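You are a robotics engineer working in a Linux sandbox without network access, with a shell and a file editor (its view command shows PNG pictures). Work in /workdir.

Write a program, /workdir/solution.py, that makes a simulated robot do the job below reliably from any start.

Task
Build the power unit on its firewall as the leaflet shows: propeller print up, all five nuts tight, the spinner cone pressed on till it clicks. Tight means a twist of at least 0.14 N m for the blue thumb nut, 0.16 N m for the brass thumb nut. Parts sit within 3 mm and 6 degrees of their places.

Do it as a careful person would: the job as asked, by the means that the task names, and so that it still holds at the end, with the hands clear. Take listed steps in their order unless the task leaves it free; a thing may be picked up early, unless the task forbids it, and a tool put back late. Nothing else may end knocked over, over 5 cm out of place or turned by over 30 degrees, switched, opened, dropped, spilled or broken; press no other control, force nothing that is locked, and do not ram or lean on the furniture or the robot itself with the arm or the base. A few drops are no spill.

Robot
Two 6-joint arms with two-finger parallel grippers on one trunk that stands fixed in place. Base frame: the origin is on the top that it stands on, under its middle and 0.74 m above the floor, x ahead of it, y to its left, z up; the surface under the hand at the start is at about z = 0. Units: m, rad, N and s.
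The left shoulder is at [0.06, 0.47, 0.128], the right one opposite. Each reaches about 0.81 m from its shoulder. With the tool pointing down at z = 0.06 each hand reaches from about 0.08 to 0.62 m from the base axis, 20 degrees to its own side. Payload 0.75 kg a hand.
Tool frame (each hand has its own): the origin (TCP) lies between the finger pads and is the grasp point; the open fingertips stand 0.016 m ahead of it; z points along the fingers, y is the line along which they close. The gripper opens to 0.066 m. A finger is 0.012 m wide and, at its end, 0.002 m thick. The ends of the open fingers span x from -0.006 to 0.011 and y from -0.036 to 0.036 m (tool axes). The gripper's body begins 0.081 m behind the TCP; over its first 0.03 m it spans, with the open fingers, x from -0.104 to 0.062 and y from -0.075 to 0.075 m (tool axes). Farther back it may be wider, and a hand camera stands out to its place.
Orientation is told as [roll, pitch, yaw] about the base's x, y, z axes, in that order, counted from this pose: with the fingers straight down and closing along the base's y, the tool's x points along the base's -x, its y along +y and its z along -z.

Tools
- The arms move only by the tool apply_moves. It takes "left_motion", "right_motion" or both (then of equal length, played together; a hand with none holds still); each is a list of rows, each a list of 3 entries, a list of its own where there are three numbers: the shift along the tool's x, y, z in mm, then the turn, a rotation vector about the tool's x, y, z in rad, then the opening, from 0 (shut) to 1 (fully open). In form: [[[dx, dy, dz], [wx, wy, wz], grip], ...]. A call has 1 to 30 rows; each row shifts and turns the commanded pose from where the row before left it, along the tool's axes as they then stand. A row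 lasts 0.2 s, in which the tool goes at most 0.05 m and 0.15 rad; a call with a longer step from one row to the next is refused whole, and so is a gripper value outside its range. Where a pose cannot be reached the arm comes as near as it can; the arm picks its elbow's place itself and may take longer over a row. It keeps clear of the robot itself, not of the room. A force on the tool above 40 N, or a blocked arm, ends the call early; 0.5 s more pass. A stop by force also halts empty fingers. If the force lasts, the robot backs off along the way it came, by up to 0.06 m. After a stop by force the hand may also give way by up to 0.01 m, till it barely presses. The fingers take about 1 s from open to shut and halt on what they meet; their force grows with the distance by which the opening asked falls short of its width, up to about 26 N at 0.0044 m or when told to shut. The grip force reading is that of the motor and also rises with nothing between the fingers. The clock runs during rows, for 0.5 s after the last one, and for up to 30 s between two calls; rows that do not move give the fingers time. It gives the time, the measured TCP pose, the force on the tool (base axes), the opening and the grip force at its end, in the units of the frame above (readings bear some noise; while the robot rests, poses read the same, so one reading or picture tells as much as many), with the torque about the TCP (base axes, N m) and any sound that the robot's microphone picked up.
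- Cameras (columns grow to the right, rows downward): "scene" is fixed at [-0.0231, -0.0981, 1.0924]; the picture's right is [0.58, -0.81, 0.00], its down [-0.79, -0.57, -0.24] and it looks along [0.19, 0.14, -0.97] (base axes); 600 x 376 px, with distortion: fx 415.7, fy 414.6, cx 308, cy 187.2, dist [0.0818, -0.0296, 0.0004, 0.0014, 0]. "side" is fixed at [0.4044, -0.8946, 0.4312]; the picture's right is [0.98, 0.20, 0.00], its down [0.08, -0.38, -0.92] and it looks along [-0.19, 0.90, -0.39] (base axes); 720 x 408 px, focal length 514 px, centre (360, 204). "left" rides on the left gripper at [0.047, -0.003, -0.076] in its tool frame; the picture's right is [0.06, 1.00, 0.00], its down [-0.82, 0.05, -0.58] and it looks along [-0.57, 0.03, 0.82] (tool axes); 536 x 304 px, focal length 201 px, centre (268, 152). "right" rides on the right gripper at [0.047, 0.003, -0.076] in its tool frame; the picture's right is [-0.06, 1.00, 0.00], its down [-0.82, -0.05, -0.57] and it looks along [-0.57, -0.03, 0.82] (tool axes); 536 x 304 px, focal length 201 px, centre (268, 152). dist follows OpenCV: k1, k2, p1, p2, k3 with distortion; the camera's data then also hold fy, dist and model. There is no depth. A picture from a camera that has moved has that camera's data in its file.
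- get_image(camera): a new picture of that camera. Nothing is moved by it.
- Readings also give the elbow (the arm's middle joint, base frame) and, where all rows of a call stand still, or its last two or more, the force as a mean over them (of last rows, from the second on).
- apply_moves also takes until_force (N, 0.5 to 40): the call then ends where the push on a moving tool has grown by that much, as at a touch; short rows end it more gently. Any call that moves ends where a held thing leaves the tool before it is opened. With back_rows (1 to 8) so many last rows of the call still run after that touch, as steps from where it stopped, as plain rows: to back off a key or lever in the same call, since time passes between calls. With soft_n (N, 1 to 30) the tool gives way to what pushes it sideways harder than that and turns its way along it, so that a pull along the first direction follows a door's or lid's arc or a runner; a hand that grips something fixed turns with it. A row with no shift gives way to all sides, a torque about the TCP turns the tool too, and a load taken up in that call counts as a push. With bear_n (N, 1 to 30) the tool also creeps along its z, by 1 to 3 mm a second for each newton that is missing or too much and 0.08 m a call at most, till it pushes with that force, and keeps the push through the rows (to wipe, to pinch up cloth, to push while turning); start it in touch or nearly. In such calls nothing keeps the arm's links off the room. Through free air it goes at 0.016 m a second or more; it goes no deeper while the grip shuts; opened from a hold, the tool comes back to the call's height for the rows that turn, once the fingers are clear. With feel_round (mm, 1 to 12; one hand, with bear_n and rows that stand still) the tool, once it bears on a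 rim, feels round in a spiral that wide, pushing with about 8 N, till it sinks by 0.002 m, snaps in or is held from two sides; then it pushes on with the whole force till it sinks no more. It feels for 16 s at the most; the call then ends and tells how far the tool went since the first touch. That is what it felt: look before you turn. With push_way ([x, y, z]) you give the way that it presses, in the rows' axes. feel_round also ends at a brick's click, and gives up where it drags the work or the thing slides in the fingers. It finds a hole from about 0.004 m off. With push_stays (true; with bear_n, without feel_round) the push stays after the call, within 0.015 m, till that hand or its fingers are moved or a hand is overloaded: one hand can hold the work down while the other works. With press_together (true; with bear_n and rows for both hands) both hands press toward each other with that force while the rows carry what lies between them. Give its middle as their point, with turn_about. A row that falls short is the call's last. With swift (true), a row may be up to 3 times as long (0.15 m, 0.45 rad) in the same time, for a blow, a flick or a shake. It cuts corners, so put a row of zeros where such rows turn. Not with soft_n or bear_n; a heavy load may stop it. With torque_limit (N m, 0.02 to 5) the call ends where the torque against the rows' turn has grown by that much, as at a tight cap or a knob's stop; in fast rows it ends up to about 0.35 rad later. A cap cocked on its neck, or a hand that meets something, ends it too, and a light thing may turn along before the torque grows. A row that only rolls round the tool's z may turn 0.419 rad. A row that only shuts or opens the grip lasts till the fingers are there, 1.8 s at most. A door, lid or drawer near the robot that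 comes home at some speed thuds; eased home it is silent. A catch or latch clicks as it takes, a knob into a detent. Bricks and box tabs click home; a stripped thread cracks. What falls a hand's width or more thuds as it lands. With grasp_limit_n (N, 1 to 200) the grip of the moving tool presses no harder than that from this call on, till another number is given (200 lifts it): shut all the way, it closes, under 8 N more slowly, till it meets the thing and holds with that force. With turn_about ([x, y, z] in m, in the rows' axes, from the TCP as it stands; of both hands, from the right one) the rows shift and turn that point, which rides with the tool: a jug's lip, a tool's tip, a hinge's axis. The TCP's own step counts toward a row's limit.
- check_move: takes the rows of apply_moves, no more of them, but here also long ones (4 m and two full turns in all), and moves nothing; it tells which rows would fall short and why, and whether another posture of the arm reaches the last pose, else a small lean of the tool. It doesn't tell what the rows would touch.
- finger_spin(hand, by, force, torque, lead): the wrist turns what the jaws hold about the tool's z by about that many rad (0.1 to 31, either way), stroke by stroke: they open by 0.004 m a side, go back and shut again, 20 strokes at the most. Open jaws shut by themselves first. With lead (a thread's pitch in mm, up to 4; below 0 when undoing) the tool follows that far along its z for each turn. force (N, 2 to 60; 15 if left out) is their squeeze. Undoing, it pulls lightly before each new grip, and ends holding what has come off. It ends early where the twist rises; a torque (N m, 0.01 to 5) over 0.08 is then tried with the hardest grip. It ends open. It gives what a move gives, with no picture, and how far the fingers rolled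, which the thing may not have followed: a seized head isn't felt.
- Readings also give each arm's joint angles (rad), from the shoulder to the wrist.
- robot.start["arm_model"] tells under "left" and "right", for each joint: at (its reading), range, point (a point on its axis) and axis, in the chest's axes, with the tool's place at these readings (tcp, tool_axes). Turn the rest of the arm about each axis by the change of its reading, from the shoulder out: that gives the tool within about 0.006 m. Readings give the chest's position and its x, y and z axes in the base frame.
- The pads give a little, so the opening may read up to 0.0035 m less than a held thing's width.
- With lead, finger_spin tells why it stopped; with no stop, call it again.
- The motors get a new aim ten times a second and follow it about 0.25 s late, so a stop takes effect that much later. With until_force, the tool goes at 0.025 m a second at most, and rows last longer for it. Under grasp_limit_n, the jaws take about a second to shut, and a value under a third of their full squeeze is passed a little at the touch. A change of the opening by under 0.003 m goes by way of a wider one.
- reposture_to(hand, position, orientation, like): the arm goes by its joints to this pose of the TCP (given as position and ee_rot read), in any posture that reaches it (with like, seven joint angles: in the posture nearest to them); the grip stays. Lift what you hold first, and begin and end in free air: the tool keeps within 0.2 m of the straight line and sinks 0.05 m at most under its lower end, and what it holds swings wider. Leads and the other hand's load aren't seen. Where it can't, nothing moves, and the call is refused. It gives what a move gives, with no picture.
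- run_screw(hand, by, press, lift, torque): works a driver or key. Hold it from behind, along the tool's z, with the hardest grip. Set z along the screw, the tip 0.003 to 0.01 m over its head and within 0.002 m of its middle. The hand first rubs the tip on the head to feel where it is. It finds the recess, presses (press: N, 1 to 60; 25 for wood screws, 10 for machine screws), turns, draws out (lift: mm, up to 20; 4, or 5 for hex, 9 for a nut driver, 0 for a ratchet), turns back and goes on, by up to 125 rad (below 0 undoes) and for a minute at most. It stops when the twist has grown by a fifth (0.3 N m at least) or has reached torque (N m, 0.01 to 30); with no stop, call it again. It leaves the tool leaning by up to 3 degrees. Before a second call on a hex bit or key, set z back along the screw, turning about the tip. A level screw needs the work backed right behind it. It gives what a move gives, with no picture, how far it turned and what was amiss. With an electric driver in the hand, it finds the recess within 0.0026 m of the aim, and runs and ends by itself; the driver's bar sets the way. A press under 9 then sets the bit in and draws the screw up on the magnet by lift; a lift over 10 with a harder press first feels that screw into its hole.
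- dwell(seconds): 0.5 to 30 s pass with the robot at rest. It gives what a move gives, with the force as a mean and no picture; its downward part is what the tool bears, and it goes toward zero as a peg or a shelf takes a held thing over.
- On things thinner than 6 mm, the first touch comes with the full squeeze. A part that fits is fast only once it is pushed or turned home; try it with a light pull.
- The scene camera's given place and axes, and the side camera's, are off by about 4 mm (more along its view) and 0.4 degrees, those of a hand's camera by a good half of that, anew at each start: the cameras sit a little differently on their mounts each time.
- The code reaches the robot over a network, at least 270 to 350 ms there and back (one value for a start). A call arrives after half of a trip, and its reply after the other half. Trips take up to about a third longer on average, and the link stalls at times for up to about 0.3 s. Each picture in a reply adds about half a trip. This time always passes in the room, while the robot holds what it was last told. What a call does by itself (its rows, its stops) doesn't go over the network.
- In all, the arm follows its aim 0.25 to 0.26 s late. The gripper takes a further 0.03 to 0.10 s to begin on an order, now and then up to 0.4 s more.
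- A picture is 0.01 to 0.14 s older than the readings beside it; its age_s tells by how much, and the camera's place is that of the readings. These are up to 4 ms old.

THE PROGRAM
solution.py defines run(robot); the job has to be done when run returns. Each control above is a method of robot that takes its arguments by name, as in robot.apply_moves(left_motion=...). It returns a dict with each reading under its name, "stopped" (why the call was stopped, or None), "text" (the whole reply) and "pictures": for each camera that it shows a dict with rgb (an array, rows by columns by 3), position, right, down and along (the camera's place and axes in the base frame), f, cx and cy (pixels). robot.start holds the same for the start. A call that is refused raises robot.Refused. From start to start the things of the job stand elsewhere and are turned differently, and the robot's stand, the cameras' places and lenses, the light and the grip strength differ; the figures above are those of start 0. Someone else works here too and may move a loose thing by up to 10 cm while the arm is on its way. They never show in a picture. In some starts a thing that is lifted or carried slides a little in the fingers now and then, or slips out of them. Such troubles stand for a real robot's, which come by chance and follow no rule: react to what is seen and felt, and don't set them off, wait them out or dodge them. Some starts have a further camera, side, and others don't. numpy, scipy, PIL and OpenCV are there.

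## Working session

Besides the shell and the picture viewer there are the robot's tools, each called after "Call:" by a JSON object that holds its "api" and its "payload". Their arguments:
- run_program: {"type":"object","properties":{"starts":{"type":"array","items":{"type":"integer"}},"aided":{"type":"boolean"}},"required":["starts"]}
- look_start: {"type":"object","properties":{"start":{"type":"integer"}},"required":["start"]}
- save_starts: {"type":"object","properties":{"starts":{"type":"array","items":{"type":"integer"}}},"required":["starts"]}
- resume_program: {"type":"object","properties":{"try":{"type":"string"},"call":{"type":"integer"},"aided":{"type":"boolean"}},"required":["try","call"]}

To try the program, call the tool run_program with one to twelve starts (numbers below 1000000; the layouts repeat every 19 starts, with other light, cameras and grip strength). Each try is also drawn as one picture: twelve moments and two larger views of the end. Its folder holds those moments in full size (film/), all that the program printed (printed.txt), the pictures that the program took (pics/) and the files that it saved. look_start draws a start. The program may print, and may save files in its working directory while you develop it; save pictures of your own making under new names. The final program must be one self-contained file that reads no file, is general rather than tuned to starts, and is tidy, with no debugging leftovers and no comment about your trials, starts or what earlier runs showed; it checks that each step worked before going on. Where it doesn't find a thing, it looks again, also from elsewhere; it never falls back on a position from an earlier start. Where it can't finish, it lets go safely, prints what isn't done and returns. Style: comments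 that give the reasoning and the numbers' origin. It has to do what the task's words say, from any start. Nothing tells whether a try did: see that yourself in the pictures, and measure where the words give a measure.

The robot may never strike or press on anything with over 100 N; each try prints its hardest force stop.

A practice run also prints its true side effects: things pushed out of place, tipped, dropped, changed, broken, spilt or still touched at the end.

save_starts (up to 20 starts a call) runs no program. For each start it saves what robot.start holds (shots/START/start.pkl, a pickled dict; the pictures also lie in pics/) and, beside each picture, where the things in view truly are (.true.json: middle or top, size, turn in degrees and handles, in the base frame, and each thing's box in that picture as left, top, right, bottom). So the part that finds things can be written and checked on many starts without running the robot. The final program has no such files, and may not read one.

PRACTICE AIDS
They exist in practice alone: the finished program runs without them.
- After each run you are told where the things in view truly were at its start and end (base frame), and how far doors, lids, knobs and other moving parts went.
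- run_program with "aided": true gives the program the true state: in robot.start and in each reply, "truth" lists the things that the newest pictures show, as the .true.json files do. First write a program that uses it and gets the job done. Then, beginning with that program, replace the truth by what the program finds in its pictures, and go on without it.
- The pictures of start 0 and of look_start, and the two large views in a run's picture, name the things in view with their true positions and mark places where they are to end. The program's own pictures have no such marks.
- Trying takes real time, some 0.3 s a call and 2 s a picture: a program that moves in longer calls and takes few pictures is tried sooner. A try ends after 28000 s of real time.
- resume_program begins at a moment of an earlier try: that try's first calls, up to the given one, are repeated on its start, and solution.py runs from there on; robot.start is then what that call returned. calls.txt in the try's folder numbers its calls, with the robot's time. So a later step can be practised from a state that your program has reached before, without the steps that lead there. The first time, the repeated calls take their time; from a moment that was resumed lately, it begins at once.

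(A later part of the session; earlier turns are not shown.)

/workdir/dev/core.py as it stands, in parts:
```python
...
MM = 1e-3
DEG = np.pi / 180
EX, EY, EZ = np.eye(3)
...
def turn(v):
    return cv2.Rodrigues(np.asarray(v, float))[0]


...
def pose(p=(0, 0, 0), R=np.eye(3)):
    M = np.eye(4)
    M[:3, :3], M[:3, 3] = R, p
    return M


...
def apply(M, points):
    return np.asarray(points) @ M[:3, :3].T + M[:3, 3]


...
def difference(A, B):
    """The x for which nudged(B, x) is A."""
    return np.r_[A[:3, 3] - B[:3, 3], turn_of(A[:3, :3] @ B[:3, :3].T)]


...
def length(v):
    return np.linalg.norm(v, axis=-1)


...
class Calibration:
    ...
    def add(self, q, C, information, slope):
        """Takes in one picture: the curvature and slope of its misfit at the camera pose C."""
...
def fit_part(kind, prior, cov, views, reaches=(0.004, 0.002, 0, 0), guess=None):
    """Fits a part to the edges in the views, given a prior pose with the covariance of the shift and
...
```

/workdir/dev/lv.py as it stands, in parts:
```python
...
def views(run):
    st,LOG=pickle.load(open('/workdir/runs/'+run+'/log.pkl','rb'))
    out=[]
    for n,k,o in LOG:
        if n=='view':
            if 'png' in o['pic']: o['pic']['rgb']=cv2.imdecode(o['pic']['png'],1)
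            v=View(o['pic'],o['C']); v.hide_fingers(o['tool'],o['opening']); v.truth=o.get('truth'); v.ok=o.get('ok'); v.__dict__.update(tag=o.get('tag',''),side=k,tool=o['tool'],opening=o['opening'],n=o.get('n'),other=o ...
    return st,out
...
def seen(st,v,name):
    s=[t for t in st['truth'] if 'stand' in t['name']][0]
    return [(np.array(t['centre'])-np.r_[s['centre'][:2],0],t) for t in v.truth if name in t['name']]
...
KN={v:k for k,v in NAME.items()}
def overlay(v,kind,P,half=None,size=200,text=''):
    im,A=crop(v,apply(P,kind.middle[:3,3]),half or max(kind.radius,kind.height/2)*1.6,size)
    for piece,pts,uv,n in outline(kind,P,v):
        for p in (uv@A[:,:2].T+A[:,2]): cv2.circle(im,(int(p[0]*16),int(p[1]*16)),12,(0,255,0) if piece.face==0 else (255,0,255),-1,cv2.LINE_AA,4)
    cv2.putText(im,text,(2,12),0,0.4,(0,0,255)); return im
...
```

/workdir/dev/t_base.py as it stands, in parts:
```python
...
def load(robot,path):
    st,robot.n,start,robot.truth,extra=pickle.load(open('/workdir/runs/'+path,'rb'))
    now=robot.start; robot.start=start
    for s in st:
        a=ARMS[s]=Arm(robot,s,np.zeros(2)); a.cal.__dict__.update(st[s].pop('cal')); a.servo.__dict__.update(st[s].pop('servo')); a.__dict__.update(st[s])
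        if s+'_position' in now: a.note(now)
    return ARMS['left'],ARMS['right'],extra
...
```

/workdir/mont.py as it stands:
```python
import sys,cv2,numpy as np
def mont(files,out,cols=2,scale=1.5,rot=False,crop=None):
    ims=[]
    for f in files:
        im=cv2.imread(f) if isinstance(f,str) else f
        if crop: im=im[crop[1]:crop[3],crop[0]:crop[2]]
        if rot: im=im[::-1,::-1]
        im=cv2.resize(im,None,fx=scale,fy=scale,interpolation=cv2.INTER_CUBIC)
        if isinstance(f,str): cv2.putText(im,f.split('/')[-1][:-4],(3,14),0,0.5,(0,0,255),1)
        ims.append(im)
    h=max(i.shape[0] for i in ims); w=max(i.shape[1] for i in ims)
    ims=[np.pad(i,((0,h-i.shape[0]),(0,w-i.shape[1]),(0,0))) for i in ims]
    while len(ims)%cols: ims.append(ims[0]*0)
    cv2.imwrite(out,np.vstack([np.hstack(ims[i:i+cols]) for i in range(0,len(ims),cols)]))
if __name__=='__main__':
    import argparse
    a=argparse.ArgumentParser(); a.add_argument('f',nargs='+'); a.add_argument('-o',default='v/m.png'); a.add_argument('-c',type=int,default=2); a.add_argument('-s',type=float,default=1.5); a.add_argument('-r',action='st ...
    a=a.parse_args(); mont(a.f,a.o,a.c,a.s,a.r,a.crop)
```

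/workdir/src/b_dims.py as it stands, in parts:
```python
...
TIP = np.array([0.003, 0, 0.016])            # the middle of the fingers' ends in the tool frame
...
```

```bash
cd /workdir; cat > dev/d8.py <<'E'
from lv import *
ims=[]
for r in ('010_start3','010_start8','012_start8'):
    st,LOG=pickle.load(open('/workdir/runs/'+r+'/log.pkl','rb')); tr=None; T=[]
    for n,k,o in LOG:
        if n=='view': T.append(tr)
        elif o.get('truth'): tr=o['truth']
    st,V=views(r); done=set()
    for v,tr in zip(V,T):
        w=v.tag.split(); v.truth=tr
        if len(w)<2 or w[0] not in('pre','over','near','after'): continue
        kind=KN[w[1]]; c=seen(st,v,w[1]); tip=apply(v.tool,TIP)
        if not c: continue
        p,t=min(c,key=lambda c:length((c[0]-tip)[:2]))
        P=pose(p-kind.height/2*EZ,turn(t['yaw']*DEG*EZ))
        cov=np.diag([.001,.001,.0005,DEG,DEG,2*DEG])**2 if w[0]!='after' else np.diag([.001,.001,.003,DEG,DEG,2*DEG])**2
        f=fit_part(kind,P,cov,[v]); d=difference(f.pose,P)
        print(r[-1],v.tag,(d[:3]/MM).round(1),(d[3:]/DEG).round(1),f.shares,'%.0f'%f.merit,end=' |' if w[0]!='after' else '\n')
        if r!='010_start3' and v.tag not in done: done.add(v.tag); ims.append(overlay(v,kind,f.pose,text=v.tag))
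mont(ims[:32],'v/m.png',8,1.0)
E
timeout 200 python3 dev/d8.py
```

```text
3 pre spacer [ 0.1 -0.7 -0. ] [-0.1 -0.2  0.1] [0.67] 27 |3 over spacer [ 0.4 -0.6  0.2] [ 0.1 -0.   0. ] [0.72] 19 |3 near spacer [-0.6  0.4 -0. ] [ 0.1  0.  -0. ] [0.63] 15 |3 after spacer [ 0.3  0.4 -0.2] [-0.1 -0.1 -0. ] [0.56] 17
3 pre spacer [-0.2 -0.6  0. ] [-0.1 -0.1  0. ] [0.86] 40 |3 over spacer [0.5 0.  0.2] [0.4 0.2 0. ] [0.86] 25 |3 near spacer [-0.3 -0.3  0.1] [0.1 0.  0. ] [0.79] 22 |3 after spacer [ 0.4 -0.4 -0.5] [-0.2 -0.5  0.1] [0.72] 28
3 pre spacer [0.5 0.2 0. ] [0.1 0.  0. ] [0.66] 11 |3 pre spacer [ 0.6 -0.2  0.2] [-0.2 -0.3 -0. ] [0.88] 46 |3 over spacer [0.2 0.4 0.2] [0.6 0.4 0. ] [0.69] 20 |3 near spacer [-0.3  0.6  0.1] [0.5 0.7 0. ] [0.61] 16 |3 after spacer [-0.3  1.1 -1.9] [0.3 0.  0. ] [0.35] 4
3 pre spacer [ 0.2 -0.1  0.2] [-0.1  0.1 -0.1] [0.79] 37 |3 over spacer [0.3 0.7 0.2] [0.7 0.2 0.1] [0.72] 20 |3 near spacer [0.6 0.5 0.2] [0.3 0.2 0. ] [0.75] 21 |3 after spacer [0.5 0.8 0.7] [-0.3 -0.1 -0. ] [0.72] 27
3 pre electric [ 0.5  0.3 -0.4] [-0.3 -0.3 -0.1] [0.87] 103 |3 over electric [-0.1  1.7  0.1] [ 1.5 -0.   0.1] [0.78] 71 |3 near electric [-0.   0.1  0.1] [ 0.8 -0.  -0.2] [0.72] 58 |3 after electric [-0.2 -0.1 -0.1] [0.4 0.1 0.2] [0.72] 73
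3 pre blue [ 0.2 -0.6  0.2] [ 0.2 -0.1  0.5] [0.86] 50 |3 over blue [ 0.1 -0.4  0.3] [ 0.  -0.1  0.1] [0.67] 24 |3 near blue [0.6 0.4 0.2] [ 0.  -0.1 -0. ] [0.64] 21 |3 pre blue [ 0.3 -0.3  0.2] [-0.1  0.   0.4] [0.76] 42 |3 over blue [0.  0.2 0. ] [-0.1 -0.   0.5] [0.73] 27 |3 near blue [0.1 0.3 0.2] [0.  0.1 0.3] [0.74] 28 |3 pre backplate [ 0.5  0.4 -0.4] [-0.4  0.1  0.1] [0.93] 38 |3 over backplate [0. 0. 0.] [0. 0. 0.] [] 0 |3 near backplate [0. 0. 0.] [0. 0. 0.] [] 0 |3 after backplate [0. 0. 0.] [0. 0. 0.] [] 0
3 pre wooden [0.4 0.1 0.3] [-0.4 -0.6  0.2] [0.84] 59 |3 over wooden [-0.   0.5 -0.3] [-1.6  0.8  0.2] [0.63] 29 |3 near wooden [ 0.  -0.1 -0.4] [-2.   0.7  0.5] [0.66] 32 |3 after wooden [ 0.2  0.  -0.6] [-0.2  0.2 -0.4] [0.43] 13
3 pre washer [ 0.5  0.6 -0.1] [-0.3  0.2 -0. ] [0.94] 29 |3 over washer [0. 0. 0.] [0. 0. 0.] [] 0 |3 near washer [0. 0. 0.] [0. 0. 0.] [] 0 |3 after washer [0. 0. 0.] [0. 0. 0.] [] 0
3 pre brass [ 0.5  0.6 -0.3] [ 0.1 -0.1  0.5] [0.71] 46 |3 over brass [ 0.3 -0.6 -0.7] [-1.   0.6  0.4] [0.6] 27 |3 near brass [-0.5 -0.2 -0.4] [-0.5  0.2  0.2] [0.5] 18 |8 pre spacer [ 0.3 -0.6  0. ] [-0.1 -0.3 -0.1] [0.61] 23 |8 over spacer [-0.1 -0.5 -0.1] [-0.  -0.1 -0.1] [0.77] 21 |8 near spacer [-0.2 -0.5 -0.1] [-0.1 -0.1  0. ] [0.78] 22 |8 after spacer [-0.1  0.4  1.6] [-0.   0.1 -0. ] [0.35] 3
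8 pre spacer [-0.1 -0.7  0.3] [-0.5  0.7 -0.1] [0.72] 31 |8 over spacer [ 0.3 -0.2 -0.1] [-0.1  0.1  0.1] [0.89] 27 |8 near spacer [-0.2 -0.5 -0.1] [-0.1  0.1 -0.1] [0.86] 25 |8 after spacer [-0.1 -0.2  0.6] [-0.2 -0.7 -0. ] [0.61] 21
8 pre spacer [ 0.5 -0.3  0.1] [-0.1  0.4  0.1] [0.79] 39 |8 over spacer [-0.3  0.3  0.1] [ 0.6  0.5 -0. ] [0.79] 26 |8 near spacer [-0.8  0.1  0. ] [0.  0.8 0.2] [0.69] 21 |8 after spacer [-0.4  0.8  0.5] [-0.3 -0.3  0.1] [0.61] 23
8 pre spacer [ 0.4 -0.   0.2] [-0.2 -0.2  0.1] [0.78] 36 |8 over spacer [-0.2  0.2 -0.1] [ 0.3 -0.1  0. ] [0.75] 21 |8 near spacer [ 0.2  0.2 -0.1] [-0.3 -0.1  0. ] [0.8] 23 |8 after spacer [0.4 0.5 2.8] [-0.3 -0.6 -0.1] [0.69] 26
8 pre electric [-0.4 -0.6 -0.2] [0.3 0.7 0.5] [0.94] 33 |8 pre electric [-0.5 -0.9 -0.1] [-0.2  0.1  0.3] [0.7] 72 |8 over electric [0.3 0.7 0.3] [ 0.9  0.3 -0.1] [0.8] 75 |8 near electric [-0.5  1.3  0.6] [ 1.1  0.4 -0.3] [0.76] 70 |8 after electric [ 0.   0.  -0.4] [-0.3  0.  -0.2] [0.76] 87
8 pre blue [-0.  -0.5  0. ] [ 0.3 -0.1  0.1] [0.8] 47 |8 over blue [-0.2 -0.1  0.1] [-0.  -0.2  0.1] [0.74] 29 |8 near blue [0.5 0.5 0. ] [ 0.2 -0.2  0. ] [0.64] 22 |8 pre blue [ 0.2 -0.5 -0.1] [ 0.2 -0.1  0.3] [0.87] 52 |8 over blue [-0.4  0.2 -0.2] [0.2 0.3 0.2] [0.72] 27 |8 near blue [-0.2 -0.3 -0.1] [0.2 0.3 0.2] [0.68] 24 |8 pre backplate [ 0.4  0.3 -0.2] [-0.2  0.  -0.1] [0.98] 41 |8 over backplate [ 0.3 -0.1 -0.8] [-1.4  0.8 -0.3] [0.81] 25 |8 near backplate [ 0.6  0.  -0.7] [-0.9  0.5 -0.2] [0.71] 20 |8 after backplate [ 0.2  0.3 -1.4] [ 0.  -0.  -0.2] [0.81] 30
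8 pre wooden [0.4 0.4 0.1] [-0.4 -0.3  0.3] [0.87] 62 |8 over wooden [ 0.   0.7 -0.2] [-1.2  0.6  0.4] [0.64] 30 |8 near wooden [ 0.4 -0.8 -0.3] [-1.1  0.7  0.4] [0.66] 32 |8 after wooden [ 0.4 -0.4  2.6] [-1.1  0.5  0.4] [0.6] 32
8 pre washer [ 0.5  0.7 -0.2] [-0.3  0.2 -0. ] [0.91] 29 |8 over washer [ 1.  -0.1 -0.1] [-0.4  0.1  0. ] [0.54] 8 |8 near washer [ 0.   0.3 -0.2] [-0.2  0.2 -0. ] [0.49] 7 |8 after washer [-0.9 -0.7  2.4] [ 0.  -0.1  0. ] [0.71] 19
8 pre brass [ 0.3  0.5 -0.2] [-0.  -0.2  0.8] [0.73] 53 |8 over brass [-0.6  0.1 -0.5] [-1.3  0.5  0.5] [0.61] 29 |8 near brass [-0.4 -0.2 -0.1] [-0.7  0.4  0. ] [0.57] 24 |8 pre cone [0.2 0.9 0.2] [ 0.3  0.  -0.1] [0.72] 47 |8 over cone [ 0.4 -0.5  0.7] [-1.2 -0.4 -0.1] [0.58] 22 |8 near cone [-0.2 -0.6  0.5] [-0.9 -0.2  0.1] [0.6] 22 |8 after cone [-0.3  0.2  2.2] [ 0.2 -0.   0. ] [0.7] 45
8 pre cone [-0.3 -0.2  0.3] [-0.3  0.2 -0. ] [0.75] 44 |8 over cone [-0.  -1.9 -0.1] [-0.   0.1 -0.3] [0.55] 19 |8 near cone [ 0.3 -1.7  0.4] [-0.6 -0.2  0.1] [0.5] 15 |
```

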